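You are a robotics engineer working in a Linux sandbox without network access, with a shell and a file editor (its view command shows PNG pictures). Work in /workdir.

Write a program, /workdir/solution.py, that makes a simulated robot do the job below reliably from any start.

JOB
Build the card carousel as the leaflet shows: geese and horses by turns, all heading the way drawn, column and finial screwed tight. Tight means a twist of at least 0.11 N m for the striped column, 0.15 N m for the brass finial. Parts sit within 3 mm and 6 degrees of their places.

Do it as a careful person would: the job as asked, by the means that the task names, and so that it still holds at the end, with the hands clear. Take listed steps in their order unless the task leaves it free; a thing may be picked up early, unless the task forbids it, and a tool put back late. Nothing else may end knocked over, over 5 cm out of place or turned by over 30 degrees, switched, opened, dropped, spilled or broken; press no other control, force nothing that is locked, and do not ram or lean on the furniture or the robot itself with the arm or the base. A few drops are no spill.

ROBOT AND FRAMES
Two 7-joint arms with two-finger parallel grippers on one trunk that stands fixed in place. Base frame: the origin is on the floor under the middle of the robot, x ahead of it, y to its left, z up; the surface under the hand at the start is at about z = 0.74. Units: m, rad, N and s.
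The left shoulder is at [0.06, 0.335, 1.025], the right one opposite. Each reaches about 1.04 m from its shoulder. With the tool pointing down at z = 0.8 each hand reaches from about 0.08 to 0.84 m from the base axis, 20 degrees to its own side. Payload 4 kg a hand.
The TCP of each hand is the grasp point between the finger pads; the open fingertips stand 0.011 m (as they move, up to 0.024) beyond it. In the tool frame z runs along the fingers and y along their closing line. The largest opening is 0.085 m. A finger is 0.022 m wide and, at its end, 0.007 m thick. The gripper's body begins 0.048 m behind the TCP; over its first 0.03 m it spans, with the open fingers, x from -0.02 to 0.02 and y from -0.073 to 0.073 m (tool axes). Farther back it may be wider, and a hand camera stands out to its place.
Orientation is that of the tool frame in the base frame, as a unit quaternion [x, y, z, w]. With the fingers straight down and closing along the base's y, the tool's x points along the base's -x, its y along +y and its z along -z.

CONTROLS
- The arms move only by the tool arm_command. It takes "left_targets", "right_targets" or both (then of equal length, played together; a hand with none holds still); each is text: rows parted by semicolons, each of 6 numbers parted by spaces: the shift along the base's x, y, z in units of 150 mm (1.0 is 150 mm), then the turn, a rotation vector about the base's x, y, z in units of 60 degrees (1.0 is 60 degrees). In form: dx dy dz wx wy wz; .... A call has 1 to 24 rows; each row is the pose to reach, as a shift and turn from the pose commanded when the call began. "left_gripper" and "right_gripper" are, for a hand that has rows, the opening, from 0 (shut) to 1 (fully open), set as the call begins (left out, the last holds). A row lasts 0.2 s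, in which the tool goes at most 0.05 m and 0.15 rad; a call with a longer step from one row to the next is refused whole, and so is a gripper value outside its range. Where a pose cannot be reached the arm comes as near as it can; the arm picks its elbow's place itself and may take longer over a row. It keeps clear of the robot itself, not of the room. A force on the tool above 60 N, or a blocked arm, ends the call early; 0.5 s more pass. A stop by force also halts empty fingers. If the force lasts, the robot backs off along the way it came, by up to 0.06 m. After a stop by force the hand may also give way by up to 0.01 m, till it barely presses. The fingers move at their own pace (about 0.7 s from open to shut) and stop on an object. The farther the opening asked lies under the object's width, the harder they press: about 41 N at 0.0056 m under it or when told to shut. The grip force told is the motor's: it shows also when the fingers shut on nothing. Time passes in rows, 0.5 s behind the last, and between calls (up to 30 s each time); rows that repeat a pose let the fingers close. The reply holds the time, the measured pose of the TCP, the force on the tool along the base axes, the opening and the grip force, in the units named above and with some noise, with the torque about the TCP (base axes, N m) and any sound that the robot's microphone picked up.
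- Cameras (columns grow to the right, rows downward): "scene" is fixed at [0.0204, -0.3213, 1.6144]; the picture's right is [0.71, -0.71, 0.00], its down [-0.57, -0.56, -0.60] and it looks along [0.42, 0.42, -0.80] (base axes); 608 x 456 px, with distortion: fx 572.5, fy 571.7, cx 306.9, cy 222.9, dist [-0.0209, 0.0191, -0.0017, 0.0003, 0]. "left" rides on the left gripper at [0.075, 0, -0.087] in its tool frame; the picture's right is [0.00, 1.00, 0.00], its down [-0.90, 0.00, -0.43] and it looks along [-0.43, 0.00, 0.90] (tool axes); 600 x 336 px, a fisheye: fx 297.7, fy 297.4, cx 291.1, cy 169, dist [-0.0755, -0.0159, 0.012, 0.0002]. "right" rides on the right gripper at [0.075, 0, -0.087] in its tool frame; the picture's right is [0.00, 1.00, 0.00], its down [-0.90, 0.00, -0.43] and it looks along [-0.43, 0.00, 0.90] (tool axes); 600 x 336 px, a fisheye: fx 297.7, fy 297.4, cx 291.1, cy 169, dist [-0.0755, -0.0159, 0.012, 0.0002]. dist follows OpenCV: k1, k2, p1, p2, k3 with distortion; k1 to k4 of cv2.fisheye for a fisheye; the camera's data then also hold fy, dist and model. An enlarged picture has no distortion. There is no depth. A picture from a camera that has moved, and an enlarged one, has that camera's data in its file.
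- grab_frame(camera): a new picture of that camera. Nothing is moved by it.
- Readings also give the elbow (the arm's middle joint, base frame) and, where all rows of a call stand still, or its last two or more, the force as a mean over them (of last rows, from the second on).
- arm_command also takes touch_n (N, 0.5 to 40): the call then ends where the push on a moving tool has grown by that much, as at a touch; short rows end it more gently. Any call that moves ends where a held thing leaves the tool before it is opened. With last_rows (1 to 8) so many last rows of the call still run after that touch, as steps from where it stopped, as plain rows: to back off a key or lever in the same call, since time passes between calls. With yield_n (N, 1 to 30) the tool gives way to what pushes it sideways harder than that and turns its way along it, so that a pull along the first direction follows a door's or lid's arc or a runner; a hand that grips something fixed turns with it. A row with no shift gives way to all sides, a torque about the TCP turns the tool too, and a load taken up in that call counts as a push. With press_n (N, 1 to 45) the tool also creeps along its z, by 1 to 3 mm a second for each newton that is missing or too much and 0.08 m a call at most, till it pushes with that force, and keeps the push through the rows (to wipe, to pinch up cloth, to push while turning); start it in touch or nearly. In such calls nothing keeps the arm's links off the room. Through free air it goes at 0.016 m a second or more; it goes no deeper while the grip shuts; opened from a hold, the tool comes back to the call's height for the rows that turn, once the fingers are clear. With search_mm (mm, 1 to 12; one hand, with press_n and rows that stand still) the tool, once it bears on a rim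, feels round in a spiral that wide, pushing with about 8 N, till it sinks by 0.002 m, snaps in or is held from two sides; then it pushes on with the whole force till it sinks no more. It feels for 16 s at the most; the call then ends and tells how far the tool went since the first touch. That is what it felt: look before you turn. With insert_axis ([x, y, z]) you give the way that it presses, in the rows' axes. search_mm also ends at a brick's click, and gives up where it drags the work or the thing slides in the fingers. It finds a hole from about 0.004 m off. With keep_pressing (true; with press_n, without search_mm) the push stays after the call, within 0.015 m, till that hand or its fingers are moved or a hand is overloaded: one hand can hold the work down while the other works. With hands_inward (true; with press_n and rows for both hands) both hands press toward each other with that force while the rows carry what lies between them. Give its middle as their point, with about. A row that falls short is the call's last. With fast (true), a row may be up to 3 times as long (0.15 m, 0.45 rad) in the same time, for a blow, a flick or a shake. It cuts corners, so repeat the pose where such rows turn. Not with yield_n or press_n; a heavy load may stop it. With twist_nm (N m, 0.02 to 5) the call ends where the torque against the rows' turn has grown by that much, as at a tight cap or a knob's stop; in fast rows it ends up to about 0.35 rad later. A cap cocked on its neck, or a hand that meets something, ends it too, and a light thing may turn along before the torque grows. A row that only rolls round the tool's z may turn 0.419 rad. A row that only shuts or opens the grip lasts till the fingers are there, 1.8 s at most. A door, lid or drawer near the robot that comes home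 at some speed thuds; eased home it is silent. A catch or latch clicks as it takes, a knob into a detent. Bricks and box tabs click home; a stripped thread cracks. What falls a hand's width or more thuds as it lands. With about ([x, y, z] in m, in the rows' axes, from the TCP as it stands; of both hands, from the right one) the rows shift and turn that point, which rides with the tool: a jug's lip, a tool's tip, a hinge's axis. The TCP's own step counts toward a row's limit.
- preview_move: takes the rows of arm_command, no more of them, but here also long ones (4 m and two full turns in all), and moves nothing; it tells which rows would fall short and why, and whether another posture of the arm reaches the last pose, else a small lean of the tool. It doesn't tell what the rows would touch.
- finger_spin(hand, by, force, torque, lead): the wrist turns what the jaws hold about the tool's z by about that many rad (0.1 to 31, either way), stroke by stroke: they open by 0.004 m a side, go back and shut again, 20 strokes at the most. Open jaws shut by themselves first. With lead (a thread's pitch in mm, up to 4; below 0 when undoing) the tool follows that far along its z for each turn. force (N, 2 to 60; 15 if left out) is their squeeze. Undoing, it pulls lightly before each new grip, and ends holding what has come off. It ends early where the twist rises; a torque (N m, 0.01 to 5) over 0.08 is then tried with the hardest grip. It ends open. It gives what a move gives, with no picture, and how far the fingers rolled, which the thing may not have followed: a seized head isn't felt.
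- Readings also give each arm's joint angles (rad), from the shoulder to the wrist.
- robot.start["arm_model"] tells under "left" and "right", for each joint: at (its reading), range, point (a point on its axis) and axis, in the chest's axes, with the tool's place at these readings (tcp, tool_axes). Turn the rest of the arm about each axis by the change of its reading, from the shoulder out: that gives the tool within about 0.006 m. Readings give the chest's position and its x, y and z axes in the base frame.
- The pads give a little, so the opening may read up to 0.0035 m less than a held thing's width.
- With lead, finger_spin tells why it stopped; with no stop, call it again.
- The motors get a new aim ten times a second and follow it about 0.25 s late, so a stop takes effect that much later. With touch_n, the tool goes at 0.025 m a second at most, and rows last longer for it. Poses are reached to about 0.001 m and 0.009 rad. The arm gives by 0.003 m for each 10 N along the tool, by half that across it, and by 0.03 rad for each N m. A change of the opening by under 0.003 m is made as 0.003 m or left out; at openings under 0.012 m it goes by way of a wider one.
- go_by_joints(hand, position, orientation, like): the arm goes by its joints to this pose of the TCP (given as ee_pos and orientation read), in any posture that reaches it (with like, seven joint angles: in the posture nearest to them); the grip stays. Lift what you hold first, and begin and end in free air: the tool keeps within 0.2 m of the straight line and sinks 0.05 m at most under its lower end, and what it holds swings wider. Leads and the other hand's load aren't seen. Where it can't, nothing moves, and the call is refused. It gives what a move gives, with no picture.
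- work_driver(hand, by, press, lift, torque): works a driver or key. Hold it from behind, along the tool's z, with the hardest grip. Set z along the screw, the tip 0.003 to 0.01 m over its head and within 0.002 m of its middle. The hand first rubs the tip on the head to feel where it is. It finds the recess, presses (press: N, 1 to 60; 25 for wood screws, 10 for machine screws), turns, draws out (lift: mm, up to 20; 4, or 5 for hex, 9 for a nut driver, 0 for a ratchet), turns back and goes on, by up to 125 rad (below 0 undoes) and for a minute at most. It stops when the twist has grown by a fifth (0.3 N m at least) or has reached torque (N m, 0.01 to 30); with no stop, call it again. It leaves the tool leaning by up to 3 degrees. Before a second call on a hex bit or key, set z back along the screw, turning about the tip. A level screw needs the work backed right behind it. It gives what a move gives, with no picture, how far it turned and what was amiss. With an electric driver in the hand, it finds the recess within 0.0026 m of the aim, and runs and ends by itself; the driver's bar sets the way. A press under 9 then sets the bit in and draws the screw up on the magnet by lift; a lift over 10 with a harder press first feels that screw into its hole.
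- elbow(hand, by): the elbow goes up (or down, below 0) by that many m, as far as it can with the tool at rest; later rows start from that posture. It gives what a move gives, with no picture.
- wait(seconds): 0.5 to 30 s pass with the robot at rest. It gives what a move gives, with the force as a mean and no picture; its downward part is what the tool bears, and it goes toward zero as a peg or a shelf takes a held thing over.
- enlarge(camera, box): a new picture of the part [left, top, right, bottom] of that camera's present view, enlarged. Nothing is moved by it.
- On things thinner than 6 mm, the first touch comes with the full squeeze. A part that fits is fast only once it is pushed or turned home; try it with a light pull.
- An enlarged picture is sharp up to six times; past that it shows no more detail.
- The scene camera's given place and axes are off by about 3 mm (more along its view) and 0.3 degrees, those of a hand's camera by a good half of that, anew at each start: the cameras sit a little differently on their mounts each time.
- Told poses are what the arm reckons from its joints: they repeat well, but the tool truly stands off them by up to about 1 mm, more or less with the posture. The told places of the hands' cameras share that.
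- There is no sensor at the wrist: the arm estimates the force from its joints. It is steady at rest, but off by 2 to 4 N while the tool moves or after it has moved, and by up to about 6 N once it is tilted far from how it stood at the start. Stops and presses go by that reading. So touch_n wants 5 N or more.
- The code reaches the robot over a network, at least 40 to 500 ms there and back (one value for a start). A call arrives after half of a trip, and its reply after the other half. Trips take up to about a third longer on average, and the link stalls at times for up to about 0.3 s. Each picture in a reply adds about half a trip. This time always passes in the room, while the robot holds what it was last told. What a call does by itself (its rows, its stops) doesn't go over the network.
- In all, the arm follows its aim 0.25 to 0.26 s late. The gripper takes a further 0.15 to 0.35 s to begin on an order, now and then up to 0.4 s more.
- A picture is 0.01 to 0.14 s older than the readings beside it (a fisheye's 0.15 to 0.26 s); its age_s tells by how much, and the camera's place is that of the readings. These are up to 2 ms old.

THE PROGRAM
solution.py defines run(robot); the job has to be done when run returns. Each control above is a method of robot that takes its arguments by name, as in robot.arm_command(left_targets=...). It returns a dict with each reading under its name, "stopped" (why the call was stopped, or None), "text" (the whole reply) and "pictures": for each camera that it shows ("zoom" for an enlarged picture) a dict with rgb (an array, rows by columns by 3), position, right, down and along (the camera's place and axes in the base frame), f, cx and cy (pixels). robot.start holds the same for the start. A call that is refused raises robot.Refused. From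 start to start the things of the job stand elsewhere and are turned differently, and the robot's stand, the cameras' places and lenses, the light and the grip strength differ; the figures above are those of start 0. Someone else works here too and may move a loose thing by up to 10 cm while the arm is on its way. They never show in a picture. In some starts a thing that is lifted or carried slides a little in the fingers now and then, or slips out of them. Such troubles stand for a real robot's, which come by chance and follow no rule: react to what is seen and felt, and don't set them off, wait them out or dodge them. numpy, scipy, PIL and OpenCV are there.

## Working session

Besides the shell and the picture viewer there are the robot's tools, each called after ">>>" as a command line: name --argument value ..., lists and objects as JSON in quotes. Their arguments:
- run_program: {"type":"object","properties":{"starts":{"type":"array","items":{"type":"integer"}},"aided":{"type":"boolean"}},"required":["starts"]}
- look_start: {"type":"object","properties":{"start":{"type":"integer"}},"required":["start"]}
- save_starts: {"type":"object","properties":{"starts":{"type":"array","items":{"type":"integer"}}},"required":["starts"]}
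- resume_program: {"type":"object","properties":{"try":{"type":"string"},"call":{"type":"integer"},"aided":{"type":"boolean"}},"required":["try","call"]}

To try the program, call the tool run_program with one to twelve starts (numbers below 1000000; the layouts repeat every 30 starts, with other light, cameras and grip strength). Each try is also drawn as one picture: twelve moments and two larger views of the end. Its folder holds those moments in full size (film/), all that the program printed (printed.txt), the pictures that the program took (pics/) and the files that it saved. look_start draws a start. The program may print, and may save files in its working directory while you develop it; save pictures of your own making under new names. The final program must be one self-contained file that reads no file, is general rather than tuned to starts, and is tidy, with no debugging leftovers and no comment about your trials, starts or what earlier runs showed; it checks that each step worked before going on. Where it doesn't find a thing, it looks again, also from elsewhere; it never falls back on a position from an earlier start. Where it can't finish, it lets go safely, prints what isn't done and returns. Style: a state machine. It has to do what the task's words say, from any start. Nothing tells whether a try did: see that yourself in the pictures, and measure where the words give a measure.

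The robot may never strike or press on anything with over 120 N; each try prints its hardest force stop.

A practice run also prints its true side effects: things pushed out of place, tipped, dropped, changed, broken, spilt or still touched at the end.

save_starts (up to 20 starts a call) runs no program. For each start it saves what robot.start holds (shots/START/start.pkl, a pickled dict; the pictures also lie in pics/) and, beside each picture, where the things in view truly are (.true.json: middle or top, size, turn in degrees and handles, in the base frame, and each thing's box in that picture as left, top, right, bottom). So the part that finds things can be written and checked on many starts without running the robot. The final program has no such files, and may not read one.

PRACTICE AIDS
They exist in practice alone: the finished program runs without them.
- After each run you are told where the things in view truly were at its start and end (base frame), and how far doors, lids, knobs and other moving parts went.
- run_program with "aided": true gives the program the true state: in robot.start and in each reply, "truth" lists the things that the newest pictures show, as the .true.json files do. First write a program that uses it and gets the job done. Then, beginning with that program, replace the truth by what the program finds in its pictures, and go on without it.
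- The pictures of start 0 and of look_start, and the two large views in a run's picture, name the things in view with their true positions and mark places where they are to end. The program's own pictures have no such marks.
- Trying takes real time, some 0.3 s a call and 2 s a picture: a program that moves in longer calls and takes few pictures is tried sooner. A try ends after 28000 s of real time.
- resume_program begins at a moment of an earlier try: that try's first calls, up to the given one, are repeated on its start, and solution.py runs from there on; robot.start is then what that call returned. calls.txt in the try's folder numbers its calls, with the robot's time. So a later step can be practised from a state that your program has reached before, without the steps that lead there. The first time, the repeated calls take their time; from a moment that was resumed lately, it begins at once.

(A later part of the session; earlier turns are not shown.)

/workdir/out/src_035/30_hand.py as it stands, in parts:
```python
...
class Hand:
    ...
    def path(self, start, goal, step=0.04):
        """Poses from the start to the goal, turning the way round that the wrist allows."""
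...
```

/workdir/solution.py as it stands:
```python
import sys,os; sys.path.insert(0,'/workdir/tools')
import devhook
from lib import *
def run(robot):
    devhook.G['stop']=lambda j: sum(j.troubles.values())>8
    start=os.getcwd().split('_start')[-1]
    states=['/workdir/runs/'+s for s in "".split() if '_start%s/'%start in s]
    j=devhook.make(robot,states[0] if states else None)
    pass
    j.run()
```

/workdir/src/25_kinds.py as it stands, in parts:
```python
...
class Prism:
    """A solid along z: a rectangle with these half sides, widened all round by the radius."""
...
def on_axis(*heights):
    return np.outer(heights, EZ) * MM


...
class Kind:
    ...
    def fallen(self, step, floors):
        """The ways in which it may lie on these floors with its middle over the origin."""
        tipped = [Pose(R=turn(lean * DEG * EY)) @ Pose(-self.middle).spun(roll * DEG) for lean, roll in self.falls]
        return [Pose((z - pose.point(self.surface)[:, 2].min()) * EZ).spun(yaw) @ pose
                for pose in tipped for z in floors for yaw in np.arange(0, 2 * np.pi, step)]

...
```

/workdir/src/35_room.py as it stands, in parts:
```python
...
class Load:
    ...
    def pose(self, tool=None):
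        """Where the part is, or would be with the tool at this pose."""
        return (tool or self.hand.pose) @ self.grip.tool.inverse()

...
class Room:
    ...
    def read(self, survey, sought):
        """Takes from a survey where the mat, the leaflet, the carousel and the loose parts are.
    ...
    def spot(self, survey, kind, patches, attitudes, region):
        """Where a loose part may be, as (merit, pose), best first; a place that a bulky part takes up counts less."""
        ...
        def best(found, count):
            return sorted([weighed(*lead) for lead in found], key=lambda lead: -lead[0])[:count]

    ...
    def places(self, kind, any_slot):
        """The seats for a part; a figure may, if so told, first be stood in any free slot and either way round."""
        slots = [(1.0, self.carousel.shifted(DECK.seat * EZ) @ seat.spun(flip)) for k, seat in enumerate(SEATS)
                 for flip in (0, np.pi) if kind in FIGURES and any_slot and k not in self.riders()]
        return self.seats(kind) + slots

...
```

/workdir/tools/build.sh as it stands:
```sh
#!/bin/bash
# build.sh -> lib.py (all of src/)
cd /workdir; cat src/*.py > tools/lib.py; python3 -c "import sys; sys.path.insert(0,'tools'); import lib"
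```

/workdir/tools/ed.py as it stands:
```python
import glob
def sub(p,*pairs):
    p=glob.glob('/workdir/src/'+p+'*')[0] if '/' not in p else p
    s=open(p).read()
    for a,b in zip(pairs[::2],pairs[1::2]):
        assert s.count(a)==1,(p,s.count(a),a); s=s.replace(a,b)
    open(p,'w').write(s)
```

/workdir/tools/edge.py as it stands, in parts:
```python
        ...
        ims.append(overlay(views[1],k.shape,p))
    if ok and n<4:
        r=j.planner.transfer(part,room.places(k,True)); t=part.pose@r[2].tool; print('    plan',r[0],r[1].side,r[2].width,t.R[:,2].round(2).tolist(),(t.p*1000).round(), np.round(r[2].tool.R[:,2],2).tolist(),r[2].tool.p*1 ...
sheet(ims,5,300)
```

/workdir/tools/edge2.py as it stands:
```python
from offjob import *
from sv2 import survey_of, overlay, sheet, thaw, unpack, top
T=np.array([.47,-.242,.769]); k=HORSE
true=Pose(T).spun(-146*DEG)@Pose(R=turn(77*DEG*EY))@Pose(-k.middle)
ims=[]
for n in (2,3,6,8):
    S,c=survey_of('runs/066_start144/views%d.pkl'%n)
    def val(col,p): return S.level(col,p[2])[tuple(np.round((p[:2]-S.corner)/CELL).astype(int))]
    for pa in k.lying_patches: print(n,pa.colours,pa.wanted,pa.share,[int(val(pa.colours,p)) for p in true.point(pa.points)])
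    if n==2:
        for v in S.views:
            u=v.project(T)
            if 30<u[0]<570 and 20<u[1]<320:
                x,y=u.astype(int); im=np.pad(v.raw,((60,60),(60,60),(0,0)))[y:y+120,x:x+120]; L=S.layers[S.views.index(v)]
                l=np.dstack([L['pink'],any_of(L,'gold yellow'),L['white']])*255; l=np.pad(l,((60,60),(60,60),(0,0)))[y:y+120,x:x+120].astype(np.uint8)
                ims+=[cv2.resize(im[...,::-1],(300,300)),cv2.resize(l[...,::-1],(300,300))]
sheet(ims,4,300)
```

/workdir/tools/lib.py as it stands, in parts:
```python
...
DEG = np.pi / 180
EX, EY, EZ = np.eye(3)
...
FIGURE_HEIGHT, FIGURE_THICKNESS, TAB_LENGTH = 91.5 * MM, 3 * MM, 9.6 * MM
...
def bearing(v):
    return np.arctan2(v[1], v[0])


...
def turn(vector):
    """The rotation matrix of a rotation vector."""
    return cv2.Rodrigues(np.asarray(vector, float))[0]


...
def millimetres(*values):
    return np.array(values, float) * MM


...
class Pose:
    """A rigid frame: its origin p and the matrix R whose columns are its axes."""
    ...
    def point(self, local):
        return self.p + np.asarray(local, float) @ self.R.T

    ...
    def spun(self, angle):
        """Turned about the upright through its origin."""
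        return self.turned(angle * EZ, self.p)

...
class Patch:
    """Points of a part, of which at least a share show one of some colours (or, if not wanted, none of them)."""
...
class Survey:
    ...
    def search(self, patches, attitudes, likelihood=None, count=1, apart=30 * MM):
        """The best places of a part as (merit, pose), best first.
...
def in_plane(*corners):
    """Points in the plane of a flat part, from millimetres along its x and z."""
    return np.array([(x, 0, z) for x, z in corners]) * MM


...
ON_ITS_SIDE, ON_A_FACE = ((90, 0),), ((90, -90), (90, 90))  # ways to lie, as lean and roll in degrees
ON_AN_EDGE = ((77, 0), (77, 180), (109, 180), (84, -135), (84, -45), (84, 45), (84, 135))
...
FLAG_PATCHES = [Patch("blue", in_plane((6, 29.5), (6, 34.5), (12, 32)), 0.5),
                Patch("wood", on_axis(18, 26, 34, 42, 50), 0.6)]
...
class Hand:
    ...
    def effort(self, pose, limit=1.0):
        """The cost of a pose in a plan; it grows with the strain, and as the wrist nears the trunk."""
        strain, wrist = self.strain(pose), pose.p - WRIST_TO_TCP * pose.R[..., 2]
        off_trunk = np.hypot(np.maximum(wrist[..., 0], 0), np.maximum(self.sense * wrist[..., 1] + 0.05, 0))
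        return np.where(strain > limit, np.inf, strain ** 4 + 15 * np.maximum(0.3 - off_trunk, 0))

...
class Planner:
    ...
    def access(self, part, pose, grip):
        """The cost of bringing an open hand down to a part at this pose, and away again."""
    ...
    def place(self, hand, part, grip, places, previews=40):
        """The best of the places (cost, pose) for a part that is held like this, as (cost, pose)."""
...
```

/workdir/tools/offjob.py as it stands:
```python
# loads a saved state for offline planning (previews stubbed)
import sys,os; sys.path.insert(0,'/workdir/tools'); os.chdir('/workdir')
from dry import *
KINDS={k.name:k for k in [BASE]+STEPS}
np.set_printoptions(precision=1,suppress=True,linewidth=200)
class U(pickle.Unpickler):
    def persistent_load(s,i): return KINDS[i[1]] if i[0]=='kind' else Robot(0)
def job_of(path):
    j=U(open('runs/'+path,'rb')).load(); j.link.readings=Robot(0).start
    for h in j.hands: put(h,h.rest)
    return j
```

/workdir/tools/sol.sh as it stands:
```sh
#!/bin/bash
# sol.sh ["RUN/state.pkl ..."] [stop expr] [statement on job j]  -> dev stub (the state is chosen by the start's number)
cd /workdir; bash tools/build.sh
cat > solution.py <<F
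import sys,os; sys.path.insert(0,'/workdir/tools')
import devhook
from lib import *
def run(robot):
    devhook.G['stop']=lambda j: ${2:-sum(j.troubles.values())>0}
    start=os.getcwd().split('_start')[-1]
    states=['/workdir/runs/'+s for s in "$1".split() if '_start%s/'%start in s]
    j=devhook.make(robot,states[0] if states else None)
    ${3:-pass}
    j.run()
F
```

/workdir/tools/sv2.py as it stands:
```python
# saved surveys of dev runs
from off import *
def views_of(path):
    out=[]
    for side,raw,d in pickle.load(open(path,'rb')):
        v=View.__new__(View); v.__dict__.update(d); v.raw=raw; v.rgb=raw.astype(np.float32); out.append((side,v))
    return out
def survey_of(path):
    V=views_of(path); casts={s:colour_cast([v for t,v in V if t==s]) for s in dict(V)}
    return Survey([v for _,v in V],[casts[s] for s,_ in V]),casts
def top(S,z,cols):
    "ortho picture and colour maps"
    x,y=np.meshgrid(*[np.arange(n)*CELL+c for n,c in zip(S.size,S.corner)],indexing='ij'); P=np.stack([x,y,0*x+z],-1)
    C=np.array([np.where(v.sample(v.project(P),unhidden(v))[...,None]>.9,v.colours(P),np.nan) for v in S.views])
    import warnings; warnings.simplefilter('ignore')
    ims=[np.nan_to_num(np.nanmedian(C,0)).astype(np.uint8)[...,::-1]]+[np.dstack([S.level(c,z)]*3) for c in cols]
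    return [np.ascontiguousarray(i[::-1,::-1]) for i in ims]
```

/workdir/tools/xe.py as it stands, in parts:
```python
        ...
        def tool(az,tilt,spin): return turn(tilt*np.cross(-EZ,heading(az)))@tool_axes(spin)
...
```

View /workdir/out/a.png

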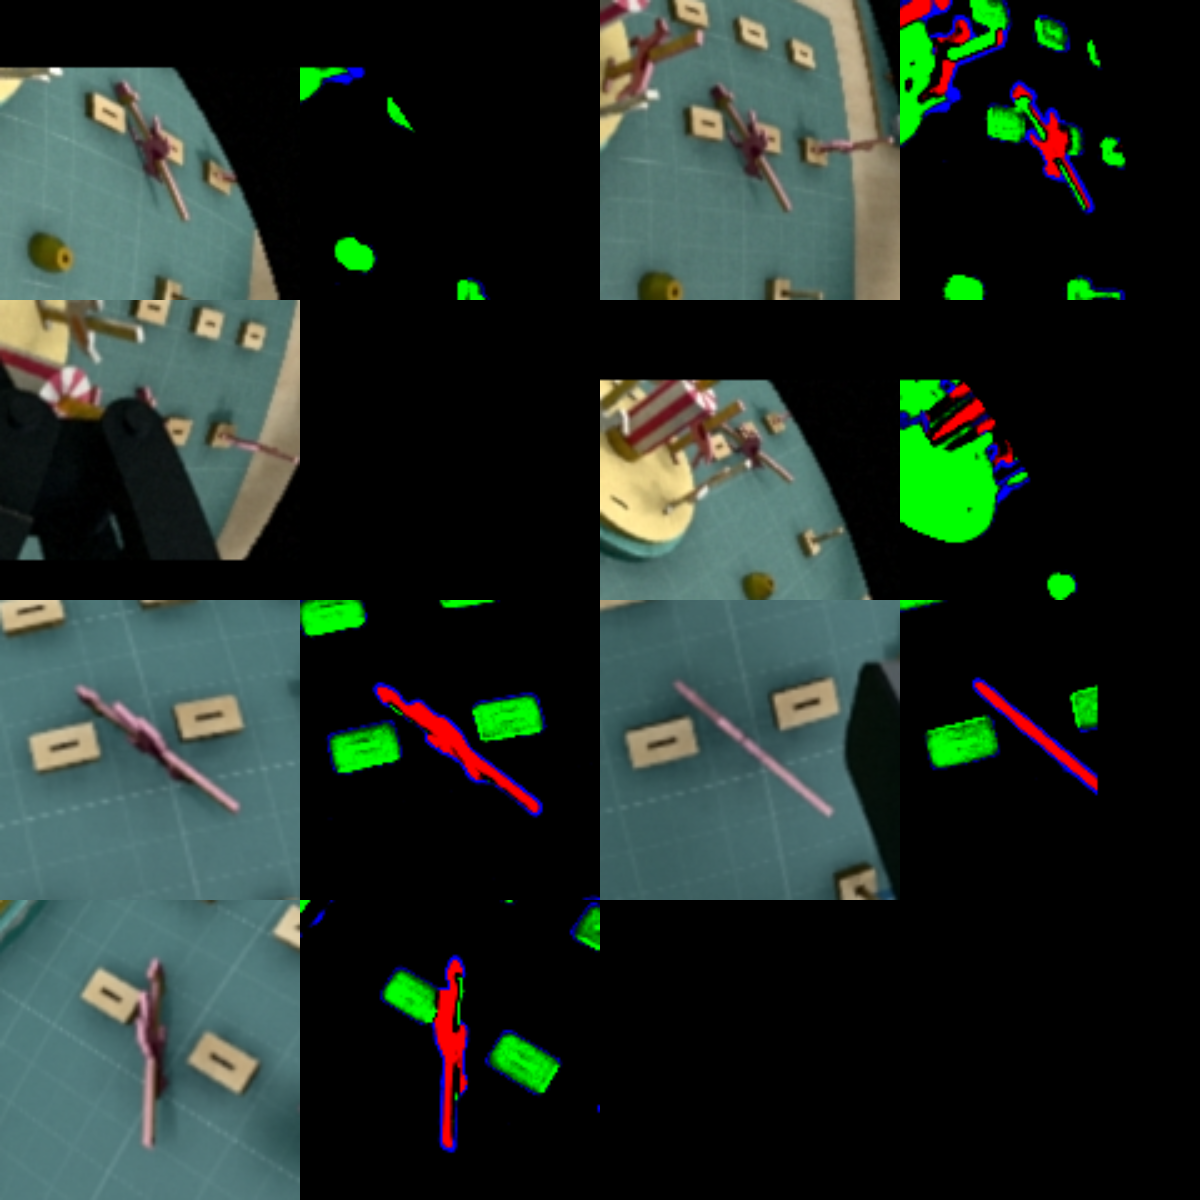

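```bash
cd /workdir && python - <<'E'
import sys; sys.path.insert(0,'tools')
from ed import sub
sub('25_kinds',
"""ON_AN_EDGE = ((77, 0), (77, 180), (109, 180), (84, -135), (84, -45), (84, 45), (84, 135))
PROPPED_UP = ((2, 0), (15, 0), (28, 0), (41, 0))
""","""ON_AN_EDGE, PROPPED_UP = ((77, 0), (77, 180), (109, 180)), ((2, 0), (15, 0), (28, 0), (41, 0))
""",
"""    falls: tuple = PROPPED_UP           # the ways in which it may come to lie
""","""    falls: tuple = (PROPPED_UP,)        # the sorts of ways in which it may come to lie
""",
"""    lying_patches: list = None          # its colours as it lies, if they differ
""","""    lying_patches: dict = field(default_factory=dict)  # its colours for each such sort, if they differ
""",
'''    def fallen(self, step, floors):
        """The ways in which it may lie on these floors with its middle over the origin."""
        tipped = [Pose(R=turn(lean * DEG * EY)) @ Pose(-self.middle).spun(roll * DEG) for lean, roll in self.falls]
''','''    def fallen(self, step, floors, ways=None):
        """The poses in which it may lie on these floors, in the given ways or any, with its middle over the origin."""
        tipped = [Pose(R=turn(lean * DEG * EY)) @ Pose(-self.middle).spun(roll * DEG)
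                  for lean, roll in ways or sum(self.falls, ())]
''',
"falls=ON_A_FACE + ON_AN_EDGE,","falls=(ON_A_FACE, ON_AN_EDGE),",
"COLUMN_HEIGHT, falls=ON_ITS_SIDE,","COLUMN_HEIGHT, falls=(ON_ITS_SIDE,),",
"CANOPY_TOP, falls=ON_ITS_SIDE,","CANOPY_TOP, falls=(ON_ITS_SIDE,),",
"falls=ON_A_FACE,\n","falls=(ON_A_FACE,),\n",
"        lying_patches=own + face_up,\n","        lying_patches={ON_A_FACE: own + face_up, ON_AN_EDGE: own[:1] + edge_up},\n",
"""    solids = [Prism(0, TAB_LENGTH + FIGURE_HEIGHT""","""    beside_pole = millimetres(*[(0, y, z) for y in (-12, 12) for z in (8, 82, 96)])
    edge_up = [Patch(f"{colour} gold yellow", on_axis(*heights), 0.8) for heights in ((4, 12, 22, 32), (76, 86, 96))]
    edge_up += [Patch(f"{colour} gold", points, wanted=False) for points in (beside_pole, on_axis(-10, 112))]
    solids = [Prism(0, TAB_LENGTH + FIGURE_HEIGHT""",
"""    lying_patches=FLAG_PATCHES + [Patch("wood", on_axis(4, 11), 0.5),
                                  Patch("blue", in_plane((-7, 30), (14, 19), (14, 42)), wanted=False)],
""","""    lying_patches={ON_A_FACE: FLAG_PATCHES + [Patch("wood", on_axis(4, 11), 0.5),
                                              Patch("blue", in_plane((-7, 30), (14, 19), (14, 42)), wanted=False)]},
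""")
sub('35_room',"""        patches = kind.lying_patches or kind.patches
""","",
"""                  for lead in self.spot(survey, kind, patches, kind.fallen(10 * DEG, floors), region)]
""","""                  for ways in kind.falls
                  for lead in self.spot(survey, kind, kind.lying_patches.get(ways, kind.patches),
                                        kind.fallen(10 * DEG, floors, ways), region)]
""","best(fallen, 3)]","best(fallen, 4)]")
E
bash tools/build.sh; python tools/edge.py
```

```text
2 7s [([13.0, 3.0, 3.0], 77, 90, np.float64(1.0)), ([15.0, 5.0, -23.0], 90, 90, np.float64(-0.0)), ([15.0, 155.0, 44.0], 77, -40, np.float64(1.0))]
    False [13.  3.  3.] 77 90 0.97 19s
    False [13.  3.  3.] 77 90 0.97 20s
3 6s [([15.0, 5.0, 3.0], 77, -90, np.float64(-1.0)), ([13.0, 9.0, -23.0], 90, 90, np.float64(-0.0)), ([35.0, 155.0, 45.0], 109, -160, np.float64(0.9))]
    False [15.  5.  3.] 77 -90 -0.97 16s
    True [ 0. -1. -0.] 77 -146 -0.98 18sTraceback (most recent call last):
  File "/workdir/tools/edge.py", line 17, in <module>
    r=j.planner.transfer(part,room.places(k,True)); t=part.pose@r[2].tool; print('    plan',r[0],r[1].side,r[2].width,t.R[:,2].round(2).tolist(),(t.p*1000).round(), np.round(r[2].tool.R[:,2],2).tolist(),r[2].tool.p*1000)
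                                                                ~^^^
TypeError: 'NoneType' object is not subscriptable
```

```bash
cd /workdir && sed -i 's/k.lying_patches: print/k.lying_patches[ON_AN_EDGE]: print/' tools/edge2.py && cat >> tools/edge2.py <<'E'
P=k.lying_patches[ON_AN_EDGE]
for m,p in S.search(P,k.fallen(10*DEG,LOW_FLOORS,ON_AN_EDGE),None,6): print('%.2f'%m,(p.point(k.middle)-T)*1000,round(p.lean/DEG),round(bearing(p.R[:,2])/DEG),round(p.R[2,0],1),[[int(val(pa.colours,q)) for q in p.point(pa.points)] for pa in P])
print([round(p.point(k.middle)[2]*1000) for p in k.fallen(360*DEG,LOW_FLOORS,ON_AN_EDGE)])
for dz in (-8,-4,0,4,8):
  for yaw in (-150,-146,-140):
    a=Pose((T[2]+dz*MM)*EZ).spun(yaw*DEG)@Pose(R=turn(77*DEG*EY))@Pose(-k.middle)
    (m,p),=S.search(P,[a],lambda p:np.linalg.norm((p-T)[...,:2],axis=-1)<.01); print(dz,yaw,'%.2f'%m,end='; ')
E
python tools/edge2.py | tail -16
```

```text
6 pink gold yellow True 0.8 [119, 145, 175]
6 pink gold False 1.0 [5, 0, 0, 6, 0, 0]
6 pink gold False 1.0 [0, 0]
8 pink True 0.7 [255, 255, 235, 202, 174, 255]
8 pink gold yellow True 0.8 [185, 208, 138, 156]
8 pink gold yellow True 0.8 [115, 159, 203]
8 pink gold False 1.0 [0, 0, 0, 39, 0, 0]
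8 pink gold False 1.0 [0, 0]
0.56 [13.   5.   3.2] 77 -90 -1.0 [[255, 199, 60, 102, 102, 39], [254, 250, 238, 90], [178, 204, 178], [0, 0, 0, 0, 0, 0], [0, 3]]
0.56 [ 83.  423.    4.9] 109 -90 0.9 [[255, 255, 255, 255, 255, 116], [255, 227, 153, 255], [255, 255, 155], [33, 255, 31, 249, 0, 0], [3, 0]]
0.54 [237.   77.   15.7] 77 100 1.0 [[123, 129, 173, 190, 254, 163], [82, 85, 253, 255], [249, 187, 127], [0, 191, 32, 0, 0, 0], [0, 19]]
0.54 [101.  467.   17.4] 109 -120 0.9 [[116, 170, 127, 107, 207, 255], [85, 170, 255, 255], [184, 255, 255], [9, 0, 255, 85, 16, 0], [0, 0]]
0.53 [ 41.  465.    3.2] 77 0 1.0 [[255, 255, 255, 255, 255, 221], [0, 255, 255, 255], [217, 255, 255], [0, 184, 85, 0, 24, 253], [0, 0]]
0.53 [ 53.  427.    3.2] 77 60 1.0 [[255, 255, 255, 255, 255, 255], [0, 255, 255, 255], [255, 255, 255], [0, 153, 37, 0, 200, 250], [0, 0]]
[772, 785, 772, 785, 774, 786]
-8 -150 0.19; -8 -146 0.32; -8 -140 0.16; -4 -150 0.37; -4 -146 0.68; -4 -140 0.24; 0 -150 0.43; 0 -146 0.83; 0 -140 0.34; 4 -150 0.40; 4 -146 0.80; 4 -140 0.34; 8 -150 0.27; 8 -146 0.63; 8 -140 0.29; 
```

```bash
cd /workdir && python - <<'E'
import sys; sys.path.insert(0,'tools')
from ed import sub
sub('35_room',"kind.fallen(10 * DEG, floors, ways), region)]","kind.fallen((4 if kind.foot else 10) * DEG, floors, ways), region)]")
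E
bash tools/build.sh; python - <<'E'
s=open('/workdir/tools/edge.py').read()
s=s.replace("    if ok and n<4:\n","""    if ok and n==2:
        for g in k.lying_grips:
            t=part.pose@g.tool
            if g.width<.005 and t.R[2,2]<0: print(np.round(t.R[:,2],2).tolist(),np.round(g.tool.R[:,2],2).tolist(),'acc %.2f'%j.planner.access(part,part.pose,g),['%.2f'%h.effort(t) for h in j.hands],[bool(j.planner.place(h,part,g,room.places(k,True),0)) for h in j.hands])
    if ok and n==9:
""")
open('/workdir/tools/edge.py','w').write(s)
E
python tools/edge.py
```

```text
2 11s [([3.0, -1.0, 3.0], 77, -148, np.float64(-1.0)), ([15.0, 3.0, -23.0], 90, 92, np.float64(-0.0)), ([15.0, 155.0, 44.0], 77, -44, np.float64(1.0))]
    True [ 0. -1. -0.] 78 -146 -0.98 4s
    True [ 0. -1. -0.] 77 -146 -0.98 4s
[0.44, 0.3, -0.84] [0.71, 0.0, -0.71] acc 0.10 ['inf', 'inf'] [True, True]
[0.56, 0.38, -0.74] [0.57, 0.0, -0.82] acc 0.16 ['inf', 'inf'] [True, True]
[0.32, 0.21, -0.92] [0.82, 0.0, -0.57] acc 0.11 ['inf', 'inf'] [False, False]
[0.11, 0.07, -0.99] [0.94, 0.0, -0.34] acc 0.13 ['0.92', '0.72'] [False, False]
[-0.18, -0.12, -0.98] [1.0, 0.0, -0.0] acc 0.12 ['0.89', '0.01'] [False, False]
[-0.38, -0.26, -0.89] [0.97, 0.0, 0.26] acc 0.11 ['inf', '0.00'] [False, False]
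[-0.56, -0.38, -0.74] [0.87, 0.0, 0.5] acc 0.11 ['inf', '0.07'] [False, False]
[-0.18, -0.12, -0.98] [1.0, 0.0, -0.0] acc 0.12 ['0.89', '0.57'] [False, False]
[-0.56, -0.38, -0.74] [0.87, -0.0, 0.5] acc 0.11 ['inf', '0.64'] [False, False]
[-0.38, -0.26, -0.89] [0.97, -0.0, 0.26] acc 0.11 ['inf', '0.62'] [False, False]
[0.11, 0.07, -0.99] [0.94, 0.0, -0.34] acc 0.13 ['0.92', '0.72'] [False, False]
[0.44, 0.3, -0.84] [0.71, 0.0, -0.71] acc 0.61 ['inf', 'inf'] [False, False]
[0.56, 0.38, -0.74] [0.57, 0.0, -0.82] acc 1.03 ['inf', 'inf'] [False, False]
[0.32, 0.21, -0.92] [0.82, 0.0, -0.57] acc 0.59 ['0.98', 'inf'] [False, False]
[0.11, 0.07, -0.99] [0.94, 0.0, -0.34] acc 0.55 ['0.88', '0.52'] [False, False]
[-0.18, -0.12, -0.98] [1.0, 0.0, -0.0] acc 0.61 ['0.95', '0.00'] [False, False]
[-0.38, -0.26, -0.89] [0.97, 0.0, 0.26] acc 0.36 ['inf', '0.01'] [False, False]
[-0.56, -0.38, -0.74] [0.87, 0.0, 0.5] acc 0.26 ['inf', '0.20'] [False, False]
[-0.18, -0.12, -0.98] [1.0, 0.0, -0.0] acc 0.61 ['0.95', '0.58'] [False, False]
[-0.56, -0.38, -0.74] [0.87, -0.0, 0.5] acc 0.26 ['inf', '0.63'] [False, False]
[-0.38, -0.26, -0.89] [0.97, -0.0, 0.26] acc 0.36 ['inf', '0.62'] [False, False]
[0.11, 0.07, -0.99] [0.94, 0.0, -0.34] acc 0.55 ['0.88', '0.52'] [False, False]
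3 12s [([3.0, 1.0, 3.0], 77, -144, np.float64(-1.0)), ([17.0, 11.0, -23.0], 90, 84, np.float64(-0.0)), ([37.0, 153.0, 45.0], 109, -164, np.float64(0.9))]
    True [ 0. -1. -0.] 78 -146 -0.98 4s
    True [ 0. -1. -0.] 77 -146 -0.98 4s
4 13s [([3.0, 1.0, 5.0], 109, 32, np.float64(0.9)), ([41.0, 153.0, 45.0], 109, -164, np.float64(0.9)), ([9.0, -15.0, 32.0], 0, 0, np.float64(0.0))]
    True [ 0. -1. -0.] 78 -146 -0.98 19s
5 13s [([3.0, 1.0, 3.0], 77, -144, np.float64(-1.0)), ([43.0, 153.0, 45.0], 109, -160, np.float64(0.9)), ([15.0, 7.0, -23.0], 90, 92, np.float64(-0.0))]
    True [ 0. -1. -0.] 78 -146 -0.98 4s
6 13s [([3.0, 1.0, 3.0], 77, -144, np.float64(-1.0)), ([11.0, 7.0, -23.0], 90, 84, np.float64(-0.0)), ([47.0, 153.0, 45.0], 109, -152, np.float64(0.9))]
    True [ 0. -1. -0.] 78 -146 -0.98 4s
7 13s [([3.0, 1.0, 5.0], 109, 32, np.float64(0.9)), ([17.0, 11.0, -10.0], 90, 84, np.float64(-0.0)), ([13.0, 155.0, 44.0], 77, -44, np.float64(1.0))]
    True [ 0. -1. -0.] 78 -146 -0.98 18s
8 14s [([3.0, 1.0, 3.0], 77, -144, np.float64(-1.0)), ([15.0, 11.0, -23.0], 90, 88, np.float64(-0.0)), ([25.0, 157.0, 45.0], 109, -56, np.float64(0.9))]
    True [ 0. -1. -0.] 78 -146 -0.98 4s
```

```bash
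cd /workdir && awk 'length>120' src/*.py; bash tools/sol.sh "066_start144/state_0574.pkl" "sum(j.troubles.values())>5 or j.step>7"; sed -n 570,577p runs/066_start144/calls.txt | cut -c1-150
```

```text
570 971.4 s preview_move
571 972.7 s arm_command
572 975.5 s arm_command
573 977.0 s arm_command
574 979.9 s arm_command
575 980.2 s preview_move
576 983.3 s arm_command
577 983.6 s preview_move
```

>>> resume_program --try "066_start144" --call 574 --aided true

```text
start 144: the program ran to its end; ended at 1204 s after 128 calls; force stops 0; side effects: none; picture: runs/067_start144/film.png
truly, at the start (base frame, m): carousel base middle [0.514, -0.046, 0.78], turned -92.0 degrees; plastic washer middle [0.352, 0.094, 0.759], turned -92.0 degrees; carousel deck middle [0.386, 0.213, 0.762], turned -92.0 degrees; carousel goose middle [0.484, -0.2, 0.801], turned -92.0 degrees; carousel horse middle [0.482, -0.275, 0.801], turned -92.0 degrees; carousel goose middle [0.56, -0.352, 0.801], turned -92.0 degrees; carousel horse middle [0.564, -0.203, 0.801], turned -92.0 degrees; carousel goose middle [0.562, -0.277, 0.801], turned -92.0 degrees; carousel horse middle [0.48, -0.35, 0.801], turned -92.0 degrees; striped canopy middle [0.548, 0.218, 0.773], turned -92.0 degrees; pennant flag middle [0.372, -0.295, 0.777], turned -92.0 degrees; striped column middle [0.646, 0.081, 0.755], turned 142.0 degrees; brass finial middle [0.376, -0.144, 0.762], turned -113.0 degrees; carousel project board middle [0.459, -0.044, 0.751], turned -92.0 degrees; carousel leaflet middle [0.785, -0.039, 0.873], turned -93.0 degrees; tree layer middle [0.576, -0.615, 0.799], turned -90.0 degrees
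truly, at the end (base frame, m): carousel base middle [0.514, -0.043, 0.78], turned -171.0 degrees; carousel deck middle [0.515, -0.043, 0.786], turned 99.0 degrees; carousel goose middle [0.463, -0.051, 0.824], turned -81.0 degrees; carousel horse middle [0.566, -0.034, 0.824], turned 100.0 degrees; carousel goose middle [0.547, -0.083, 0.824], turned 39.0 degrees; carousel horse middle [0.496, -0.091, 0.824], turned -22.0 degrees; carousel goose middle [0.533, 0.006, 0.824], turned 158.0 degrees; carousel horse middle [0.48, -0.35, 0.801], turned -92.0 degrees; striped canopy middle [0.548, 0.218, 0.773], turned -92.0 degrees; pennant flag middle [0.372, -0.295, 0.777], turned -92.0 degrees; striped column middle [0.514, -0.043, 0.865], turned -33.0 degrees; brass finial middle [0.376, -0.144, 0.762], turned -113.0 degrees; carousel project board middle [0.459, -0.044, 0.751], turned -92.0 degrees; carousel leaflet middle [0.785, -0.039, 0.873], turned -93.0 degrees
```

```bash
cd /workdir; cut -c1-210 runs/067_start144/log.txt | grep -v glance | head -70
```

```text
[574 0s] == SURVEY horse 7 t=980 previews 0
[577 5s]       l {'left_gripper': 1.0} p [ 315.2  151.8 1032.1] F [ 1.3  0.2 -0.8] Tz -0.22 w 85.2 g 0   
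[587 20s]       r {'right_gripper': 1.0} p [ 315.4 -188.  1032.2] F [0.4 1.3 2. ] Tz 0.09 w 84.8 g 0   
[594 29s]    TRUTH [([0.47, -0.242, 0.769], -146.0, 77), ([0.496, -0.091, 0.824], -22.0, 0), ([0.48, -0.35, 0.801], -92.0, 0)]
[594 43s]    mat [461. -45. 749.] -2 leaflet [689. -33. 740.] -3 base [515. -43. 780.]; horse [ 483. -355.  801.]; horse [ 473. -241.  772.]; canopy [549. 219. 773.]; finial [ 377. -145.  762.]; flag [ 373. -29
[594 43s] == FIND horse 7 t=1021 previews 18
[594 43s]    truth [('dec', 786, 0), ('goo', 824, 0), ('goo', 824, 0), ('goo', 824, 0)]
[599 64s]    f001_horse_fit_best sup 0.86 p [ 511.4 -215.1  757.7] loc [3.7 1.6 2.2] rot [ 1.9  0.4 -0.4] TRUE d[-1.  1.  0.] tilt 77 yaw -146.0 (est lean 77.4 yaw -146)
[599 65s]    f002_horse_fit_freely sup 0.86 p [ 511.4 -215.1  757.7] loc [-0. -0. -0.] rot [-0. -0. -0.] TRUE d[-1.  1.  0.] tilt 77 yaw -146.0 (est lean 77.4 yaw -146)
[599 65s] == PICK horse 7 t=1048 previews 22
[599 71s]    plan 3.26 w3 o17 right z [-0.18, -0.12, -0.98] x [0.81, 0.55, -0.22]
[600 72s]       r {'right_gripper': 0.2} p [ 463.4 -205.6  879.4] F [1.1 0.2 2.8] Tz -0.05 w 17.2 g 0   
[602 75s]    f003_horse_last_look sup 0.75 p [ 511.3 -215.   757.7] loc [-0.  -0.1  0. ] rot [-0.1  0.   0. ] TRUE d[-1.  1.  0.] tilt 77 yaw -146.0 (est lean 77.4 yaw -146)
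[604 78s]       r {'touch_n': 10} p [ 442.  -262.2  789.2] F [ 0.1 -1.3  2.5] Tz 0.20 w 17.2 g 0   
[605 79s]       r {'right_gripper': 0.0} p [ 442.1 -262.2  789.5] F [ 0.1 -1.4  2.6] Tz 0.19 w 2.8 g 20   
[606 82s] == RELAY horse 7 t=1070 previews 25
[610 94s]    f004_horse_measure_load sup 0.75 p [302.9 223.9 793.6] loc [-2.6 -0.6 -3.1] rot [-0.3  0.4 -0.3] TRUE d[ 2. -1. -1.] tilt 77 yaw -31.0 (est lean 77.3 yaw -30)
[612 97s]       r {'touch_n': 9} p [383.1 181.6 809.6] F [ 2.5 -1.1  1.7] Tz 0.25 w 2.8 g 21   
[614 100s]       r {'touch_n': 9} p [382.4 180.8 803.3] F [1.  1.2 2. ] Tz 0.32 w 2.8 g 20   
[616 103s]       r {'touch_n': 6} p [382.5 181.2 794.1] F [-0.7 -0.3  1.3] Tz 0.33 w 2.8 g 21   
[617 105s]       r {'right_gripper': 0.2} p [382.5 181.2 794.2] F [-0.8 -0.4  1.4] Tz 0.35 w 16.8 g 0   
[618 106s] == FIND horse 7 t=1092 previews 27
[618 106s]    truth [('dec', 786, 0), ('goo', 824, 0), ('goo', 824, 0), ('goo', 824, 0)]
[620 112s]       r {'hand': 'right'} p [ 379.6 -560.2 1049.8] F [ 0.5 -0.5  0.2] Tz 0.06 w 16.8 g 0   
[620 112s]       JOINTS right go_by_joints [-0.65, 0.22, -0.04, 1.6, 0.01, 1.33, 0.8]
[624 122s]    f005_horse_fit_best sup 0.47 p [312.  221.6 757.1] loc [11.2  0.8  3.1] rot [ 3.  -3.5 -0.2] TRUE d[ 0.  3. -2.] tilt 77 yaw -30.0 (est lean 73.6 yaw -33)
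[624 125s]    f006_horse_fit_best sup 0.40 p [311.3 222.6 756.5] loc [-11.6  -1.3   1.9] rot [-3.3  4.   2.1] TRUE d[ 1.  2. -2.] tilt 77 yaw -30.0 (est lean 73.1 yaw -213)
[624 129s]    f007_horse_fit_best sup 0.89 p [310.5 221.5 757.7] loc [-0.9 -0.9 -1. ] rot [-3.5  3.7  0.3] TRUE d[-0.  1.  0.] tilt 77 yaw -30.0 (est lean 77.3 yaw -29)
[624 131s]    f008_horse_fit_freely sup 0.89 p [310.5 221.5 757.7] loc [-0. -0. -0.] rot [-0.  0.  0.] TRUE d[-0.  1.  0.] tilt 77 yaw -30.0 (est lean 77.3 yaw -29)
[624 131s] == PICK horse 7 t=1114 previews 32
[625 139s]    plan 0.80 w3 o17 right z [-0.59, 0.33, -0.74] x [-0.64, 0.36, 0.67]
[627 143s]    f009_horse_last_look sup 0.78 p [310.8 221.9 757.7] loc [0.  0.5 0. ] rot [ 0.2  0.  -0. ] TRUE d[-1.  0.  0.] tilt 77 yaw -30.0 (est lean 77.3 yaw -30)
[629 146s]       r {'touch_n': 10} p [393.8 174.6 790.7] F [ 1.8 -0.9  3.7] Tz 0.12 w 16.8 g 0   
[630 147s]       r {'right_gripper': 0.0} p [393.8 174.7 790.8] F [ 1.7 -1.   3.8] Tz 0.13 w 3.2 g 21   
[631 150s] == MOUNT horse 7 t=1146 previews 36
[634 165s]    f010_horse_locate_carousel sup 0.56 p [515.2 -44.1 773. ] loc [1.  0.6 0. ] rot [0.  0.  0.1] 
[637 172s]    f011_horse_measure_mouth sup 1.00 p [566.7 -35.3 783. ] loc [ 0.1 -0.3  0. ] rot [0. 0. 0.] 
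[637 172s]    f012_horse_measure_foot sup 1.00 p [567.4 -35.9 807.2] loc [-0.2 -0.2 -0. ] rot [-0.  0.  0.] TRUE d[-1.  1.  1.] tilt 0 yaw 100.0 (est lean 0.2 yaw -260)
[639 175s]       r {'touch_n': 9} p [567.9 -45.8 891.9] F [0.8 1.6 0.3] Tz 0.21 w 2.8 g 20   
[641 178s]       r {'touch_n': 9} p [568.1 -46.8 886.6] F [2.3 0.6 0.9] Tz 0.22 w 2.8 g 21   
[643 181s]       r {'touch_n': 9} p [568.3 -45.8 891.4] F [1.  0.4 0.7] Tz -0.01 w 2.8 g 20   
[645 184s]       r {'touch_n': 9} p [567.9 -45.8 885.9] F [0.2 0.3 2. ] Tz 0.08 w 2.8 g 20   
[647 188s]       r {'touch_n': 6} p [568.  -45.8 874.9] F [ 0.9 -0.5  0.1] Tz 0.08 w 2.8 g 21   
[648 189s]       r {'right_gripper': 0.2} p [568.  -45.8 875. ] F [ 0.9 -0.5  0.3] Tz 0.08 w 16.8 g 0   
[649 190s] == CHECK horse 7 t=1180 previews 40
[653 200s]    f013_horse_locate_carousel sup 0.64 p [515.4 -43.3 773. ] loc [-0.6 -0.3  0. ] rot [ 0.   0.  -0.5] 
[658 209s]    f014_horse_inspect sup 0.89 p [566.7 -35.2 773.4] loc [-0.1  0.1 -0. ] rot [-0.  -0.   0.8] TRUE d[-1.  1.  0.] tilt 0 yaw 100.0 (est lean 0.0 yaw -260)
[658 211s]    f015_horse_fit_freely sup 0.89 p [566.7 -35.3 773.3] loc [-0.1 -0.  -0.1] rot [-0.1  0.1 -0. ] TRUE d[-1.  1.  0.] tilt 0 yaw 100.0 (est lean 0.2 yaw -260)
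[658 211s] == FIND horse 8 t=1203 previews 44
[658 211s]    truth [('dec', 786, 0), ('goo', 824, 0), ('goo', 824, 0), ('goo', 824, 0), ('hor', 824, 0)]
```

```bash
cd /workdir && awk '/== SCREW column/{f=1} f{print} /== CHECK/{if(f){exit}}' runs/066_start144/log.txt | cut -c1-220 | sed "s/, ('finial.*//" | head -50; grep -B14 "== SCREW column" runs/066_start144/log.txt | cut -c1-220;  grep -B14 "== SCREW column" runs/065_start132/log.txt | cut -c1-220
```

```text
[158 366s] == SCREW column 2 t=371 previews 95
[161 373s]    f041_column_last_look sup 0.80 p [515.2 -46.7 803. ] loc [-1.3  0.4  0. ] rot [0. 0. 0.] TRUE d[-1.  1.  1.] tilt 0 yaw 47.0 (est lean 0.0 yaw -167)
[163 377s]       r {'touch_n': 10} p [515.7 -46.5 893.8] F [-1.3 -2.3  2.5] Tz 0.25 w 42.0 g 0   [('l base', -92.0), ('column', 47.0)
[164 380s]       r {'right_gripper': 0.0} p [515.1 -47.  894.3] F [-2.7 -2.7  4.3] Tz 0.25 w 30.0 g 26   [('l base', -92.0), ('column', 47.0)
[165 396s]       r {'press_n': 4.0, 'twist_nm': 0.35} p [516.8 -45.9 893.7] F [4.7 1.3 3.8] Tz 0.07 w 30.0 g 26   [('l base', -98.0), ('column', -141.0)
[166 400s]       r {'right_gripper': 0.49411764705882344} p [517.1 -45.9 893.4] F [ 1.3 -0.2  1.7] Tz 0.05 w 41.6 g 0   [('l base', -98.0), ('column', -142.0)
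[169 407s]       r {'right_gripper': 0.0} p [515.3 -46.6 894.2] F [4.  2.2 3.5] Tz 0.02 w 30.0 g 26   [('l base', -98.0), ('column', -142.0)
[170 423s]       r {'press_n': 4.0, 'twist_nm': 0.35} p [514.8 -47.3 893.6] F [ 0.5 -1.6  4.6] Tz 0.02 w 30.0 g 26   [('l base', -108.0), ('column', 30.0)
[171 426s]       r {'right_gripper': 0.49411764705882344} p [514.9 -47.4 892.3] F [1.1 0.3 3.4] Tz 0.17 w 41.6 g 0   [('l base', -108.0), ('column', 30.0)
[174 432s]       r {'right_gripper': 0.0} p [514.5 -46.8 893.9] F [1.8 1.9 1.7] Tz 0.11 w 29.6 g 26   [('l base', -108.0), ('column', 30.0)
[175 447s]       r {'press_n': 4.0, 'twist_nm': 0.35} p [516.2 -47.6 893.5] F [ 2.3 -1.7  4.3] Tz 0.08 w 29.6 g 26   [('l base', -114.0), ('column', -158.0)
[176 449s]       r {'right_gripper': 0.49411764705882344} p [515.  -46.5 892.4] F [ 0.6 -1.4  2.5] Tz 0.18 w 42.4 g 0   [('l base', -113.0), ('column', -158.0)
[179 454s]       r {'right_gripper': 0.0} p [515.4 -46.7 893.5] F [ 1.3 -0.7  2.2] Tz -0.13 w 30.0 g 26   [('l base', -113.0), ('column', -158.0)
[180 479s]       r {'press_n': 4.0, 'twist_nm': 0.35} p [514.  -46.1 893. ] F [-1.9 -2.6  3.6] Tz 0.19 w 30.0 g 26   [('l base', -113.0), ('column', 14.0)
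[181 481s]       r {'right_gripper': 0.49411764705882344} p [515.6 -47.1 892. ] F [ 0.4 -0.9  2.4] Tz -0.01 w 41.6 g 0   [('l base', -113.0), ('column', 14.0)
[184 487s]       r {'right_gripper': 0.0} p [515.5 -47.1 893.4] F [1.3 0.  2. ] Tz 0.20 w 29.6 g 25   [('l base', -113.0), ('column', 14.0)
[185 503s]       r {'press_n': 4.0, 'twist_nm': 0.35} p [516.9 -46.2 893.3] F [2.6 0.  2.6] Tz 0.25 w 29.6 g 26   [('l base', -122.0), ('column', -174.0)
[186 505s]       r {'right_gripper': 0.49411764705882344} p [515.3 -47.4 891.7] F [ 1.6 -0.6  0.6] Tz 0.16 w 42.8 g 0   [('l base', -122.0), ('column', -174.0)
[189 511s]       r {'right_gripper': 0.0} p [515.2 -46.5 893.8] F [3.9 0.4 2.9] Tz 0.11 w 29.6 g 26   [('l base', -122.0), ('column', -174.0)
[190 522s]       r {'press_n': 4.0, 'twist_nm': 0.35} p [512.5 -48.1 894.4] F [-3.4 -1.5  3.9] Tz -0.01 w 29.6 g 26   [('l base', -134.0), ('column', 58.0)
[191 525s]       r {'right_gripper': 0.49411764705882344} p [513.  -48.4 893.9] F [-1.1 -0.4  1.2] Tz 0.04 w 42.4 g 0   [('l base', -134.0), ('column', 59.0)
[194 537s]       r {'right_gripper': 0.0} p [515.8 -46.7 895.9] F [-2.8 -3.8  6.6] Tz 0.16 w 30.4 g 26   [('l base', -129.0), ('column', 96.0)
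[195 544s]       r {'press_n': 4.0, 'twist_nm': 0.25} p [515.1 -45.3 895.2] F [-2.4 -1.3  3.3] Tz -0.03 w 30.0 g 26   [('l base', -134.0), ('column', 69.0)
[196 547s]       r {'right_gripper': 0.49411764705882344} p [516.  -45.4 893.8] F [-0.4 -1.8  1.2] Tz 0.14 w 42.0 g 1   [('l base', -133.0), ('column', 70.0)
[199 557s]       r {'right_gripper': 0.0} p [515.7 -47.2 894.5] F [-3.2 -2.5  3.7] Tz 0.02 w 30.0 g 25   [('l base', -129.0), ('column', 77.0)
[200 565s]       r {'press_n': 4.0, 'twist_nm': 0.25} p [515.7 -47.5 893.9] F [-1.1 -1.4  3.3] Tz 0.05 w 30.0 g 26   [('l base', -131.0), ('column', 51.0)
[201 569s]       r {'right_gripper': 0.49411764705882344} p [515.6 -47.3 892.6] F [ 0.  -1.2  1.1] Tz 0.18 w 42.0 g 1   [('l base', -131.0), ('column', 51.0)
[204 579s]       r {'right_gripper': 0.0} p [514.7 -47.3 895.5] F [-2.5 -3.9  3.9] Tz 0.06 w 29.6 g 26   [('l base', -131.0), ('column', 56.0)
[205 585s]       r {'press_n': 4.0, 'twist_nm': 0.25} p [514.3 -45.9 895.2] F [-0.1 -2.1  3.3] Tz 0.30 w 29.6 g 26   [('l base', -134.0), ('column', 29.0)
[206 588s]       r {'right_gripper': 0.49411764705882344} p [515.3 -46.5 894.8] F [ 0.7 -1.2  2.8] Tz 0.09 w 42.4 g 0   [('l base', -134.0), ('column', 30.0)
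[209 593s]       r {'right_gripper': 0.0} p [514.1 -46.7 894.2] F [-0.3 -1.8  2. ] Tz 0.05 w 29.6 g 26   [('l base', -134.0), ('column', 29.0)
[210 601s]       r {'press_n': 4.0, 'twist_nm': 0.25} p [514.5 -47.4 893.7] F [-1.1  0.1  1.8] Tz -0.07 w 29.6 g 26 stopped in row 7 (right hand): the torque grew by the amount asked; the commanded pose is   [('l base', 
[211 606s]       r {'press_n': 4.0} p [516.  -47.2 893.7] F [2.6 2.2 4.2] Tz 0.16 w 29.6 g 26   [('l base', -140.0), ('column', 6.0)
[212 608s]       r {'right_gripper': 0.49411764705882344} p [514.9 -47.2 892.5] F [ 1.4 -0.1  2. ] Tz 0.15 w 42.4 g 0   [('l base', -140.0), ('column', 6.0)
[215 612s]       r {'right_gripper': 0.0} p [515.6 -46.5 894.6] F [4.6 1.2 2.5] Tz 0.21 w 29.6 g 26   [('l base', -140.0), ('column', 6.0)
[216 622s]       r {'press_n': 4.0, 'twist_nm': 0.25} p [515.2 -46.8 894.2] F [-0.3  0.6  2.6] Tz 0.21 w 29.6 g 26 stopped in row 10 (right hand): the torque grew by the amount asked; the commanded pose is  [('l base', -
[217 628s]       r {'press_n': 4.0} p [514.8 -46.3 894.2] F [-2.  -0.1  5.2] Tz 0.37 w 29.6 g 26   [('l base', -163.0), ('column', -25.0)
[218 631s]       r {'right_gripper': 0.49411764705882344} p [515.1 -46.7 893.2] F [-0.5 -0.1  1. ] Tz 0.07 w 42.4 g 0   [('l base', -163.0), ('column', -25.0)
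[219 634s]       r {'right_gripper': 0.0} p [514.9 -46.6 893.4] F [-1.4 -0.2  0.8] Tz 0.13 w 29.2 g 25   [('l base', -163.0), ('column', -25.0)
[221 641s]       r {'right_gripper': 0.49411764705882344} p [515.5 -46.6 893.3] F [1.8 0.1 1.7] Tz 0.11 w 42.4 g 0   [('l base', -171.0), ('column', -33.0)
[222 643s] == CHECK column 2 t=537 previews 98
[140 329s]    f037_column_last_look sup 0.85 p [494.9  72.7 749. ] loc [-0.1 -0.2  0. ] rot [0. 0. 0.] TRUE d[-1.  1. -1.] tilt 0 yaw -86.0 (est lean 0.0 yaw 60)
[142 333s]       l {'touch_n': 10} p [494.8  73.  840. ] F [ 0.2 -1.6  0.5] Tz -0.04 w 41.6 g 0   
[143 336s]       l {'left_gripper': 0.0} p [494.8  72.9 840.1] F [ 0.1 -1.5  0.7] Tz -0.05 w 29.2 g 26   
[144 338s] == MOUNT column 2 t=346 previews 91
[147 346s]    f038_column_locate_carousel sup 0.99 p [514.2 -46.2 773. ] loc [-0.4 -0.4  0. ] rot [0.  0.  0.1] 
[148 348s]    f039_column_measure_mouth sup 0.93 p [513.9 -46.6 812. ] loc [0.4 0.3 0. ] rot [ 0.  0. -0.] 
[150 351s]    f040_column_measure_load sup 0.96 p [513.5 -45.9 835.9] loc [ 0.6  0.  -0.9] rot [-0.4  0.1  0. ] TRUE d[1. 0. 1.] tilt 0 yaw 47.0 (est lean 0.4 yaw -167)
[151 352s]       glance foot [513.51, -46.04, 835.89]
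[152 354s]       l {'touch_n': 9} p [514.6 -47.  912. ] F [ 1.2 -1.8  0.3] Tz -0.01 w 29.2 g 25   
[153 354s]       glance foot [513.86, -47.2, 820.12]
[154 356s]       l {'touch_n': 9} p [514.7 -46.8 906.1] F [ 1.2 -1.1  0.2] Tz -0.08 w 29.2 g 26   
[155 357s]       glance foot [514.21, -46.92, 814.29]
[156 362s]       l {'touch_n': 6} p [514.1 -46.4 894.5] F [-1.5  1.   4.4] Tz 0.05 w 29.2 g 26   
[157 364s]       l {'left_gripper': 0.49411764705882344} p [514.  -46.4 894.5] F [ 0.4 -0.3 -0.2] Tz 0.04 w 42.4 g 0   
[158 366s] == SCREW column 2 t=371 previews 95
[154 274s]    f039_column_last_look sup 0.79 p [519.6 138.8 749. ] loc [-0.1 -0.3  0. ] rot [ 0. -0.  0.] TRUE d[-1.  0. -1.] tilt 0 yaw 102.0 (est lean 0.2 yaw 60)
[156 277s]       l {'touch_n': 10} p [519.9 138.5 839.9] F [1.3 0.5 0.7] Tz 0.17 w 42.5 g 0   
[157 279s]       l {'left_gripper': 0.0} p [519.9 138.7 839.8] F [1.3 0.5 0.9] Tz 0.18 w 30.1 g 28   
[158 280s] == MOUNT column 2 t=322 previews 93
[160 284s]    f040_column_locate_carousel sup 0.76 p [542.8  16.1 773. ] loc [-0.  -0.5  0. ] rot [0.  0.  0.3] 
[161 286s]    f041_column_measure_mouth sup 0.89 p [542.5  16.3 812. ] loc [-0.   0.3  0. ] rot [ 0.  0. -0.] 
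[163 289s]    f042_column_measure_load sup 0.84 p [542.3  17.  833.9] loc [-0.2  1.6 -3.2] rot [-0.9  1.7  0. ] TRUE d[ 0. -1.  3.] tilt 1 yaw 87.0 (est lean 2.0 yaw 45)
[164 290s]       glance foot [542.11, 17.18, 833.68]
[165 291s]       l {'touch_n': 9} p [542.5  12.5 912.9] F [ 1.   0.4 -1.2] Tz 0.26 w 30.1 g 28   
[166 292s]       glance foot [542.73, 15.89, 819.63]
[167 293s]       l {'touch_n': 9} p [542.5  12.7 908.5] F [ 1.3  0.9 -1.1] Tz 0.35 w 30.1 g 28   
[168 294s]       glance foot [542.61, 16.11, 814.84]
[169 297s]       l {'touch_n': 6} p [543.1  14.1 894.8] F [-0.3  3.3  3.5] Tz 0.31 w 30.1 g 28   
[170 299s]       l {'left_gripper': 0.49411764705882344} p [543.1  14.1 894.7] F [1.4 0.1 0.2] Tz 0.31 w 41.6 g 0   
[171 300s] == SCREW column 2 t=339 previews 97
```

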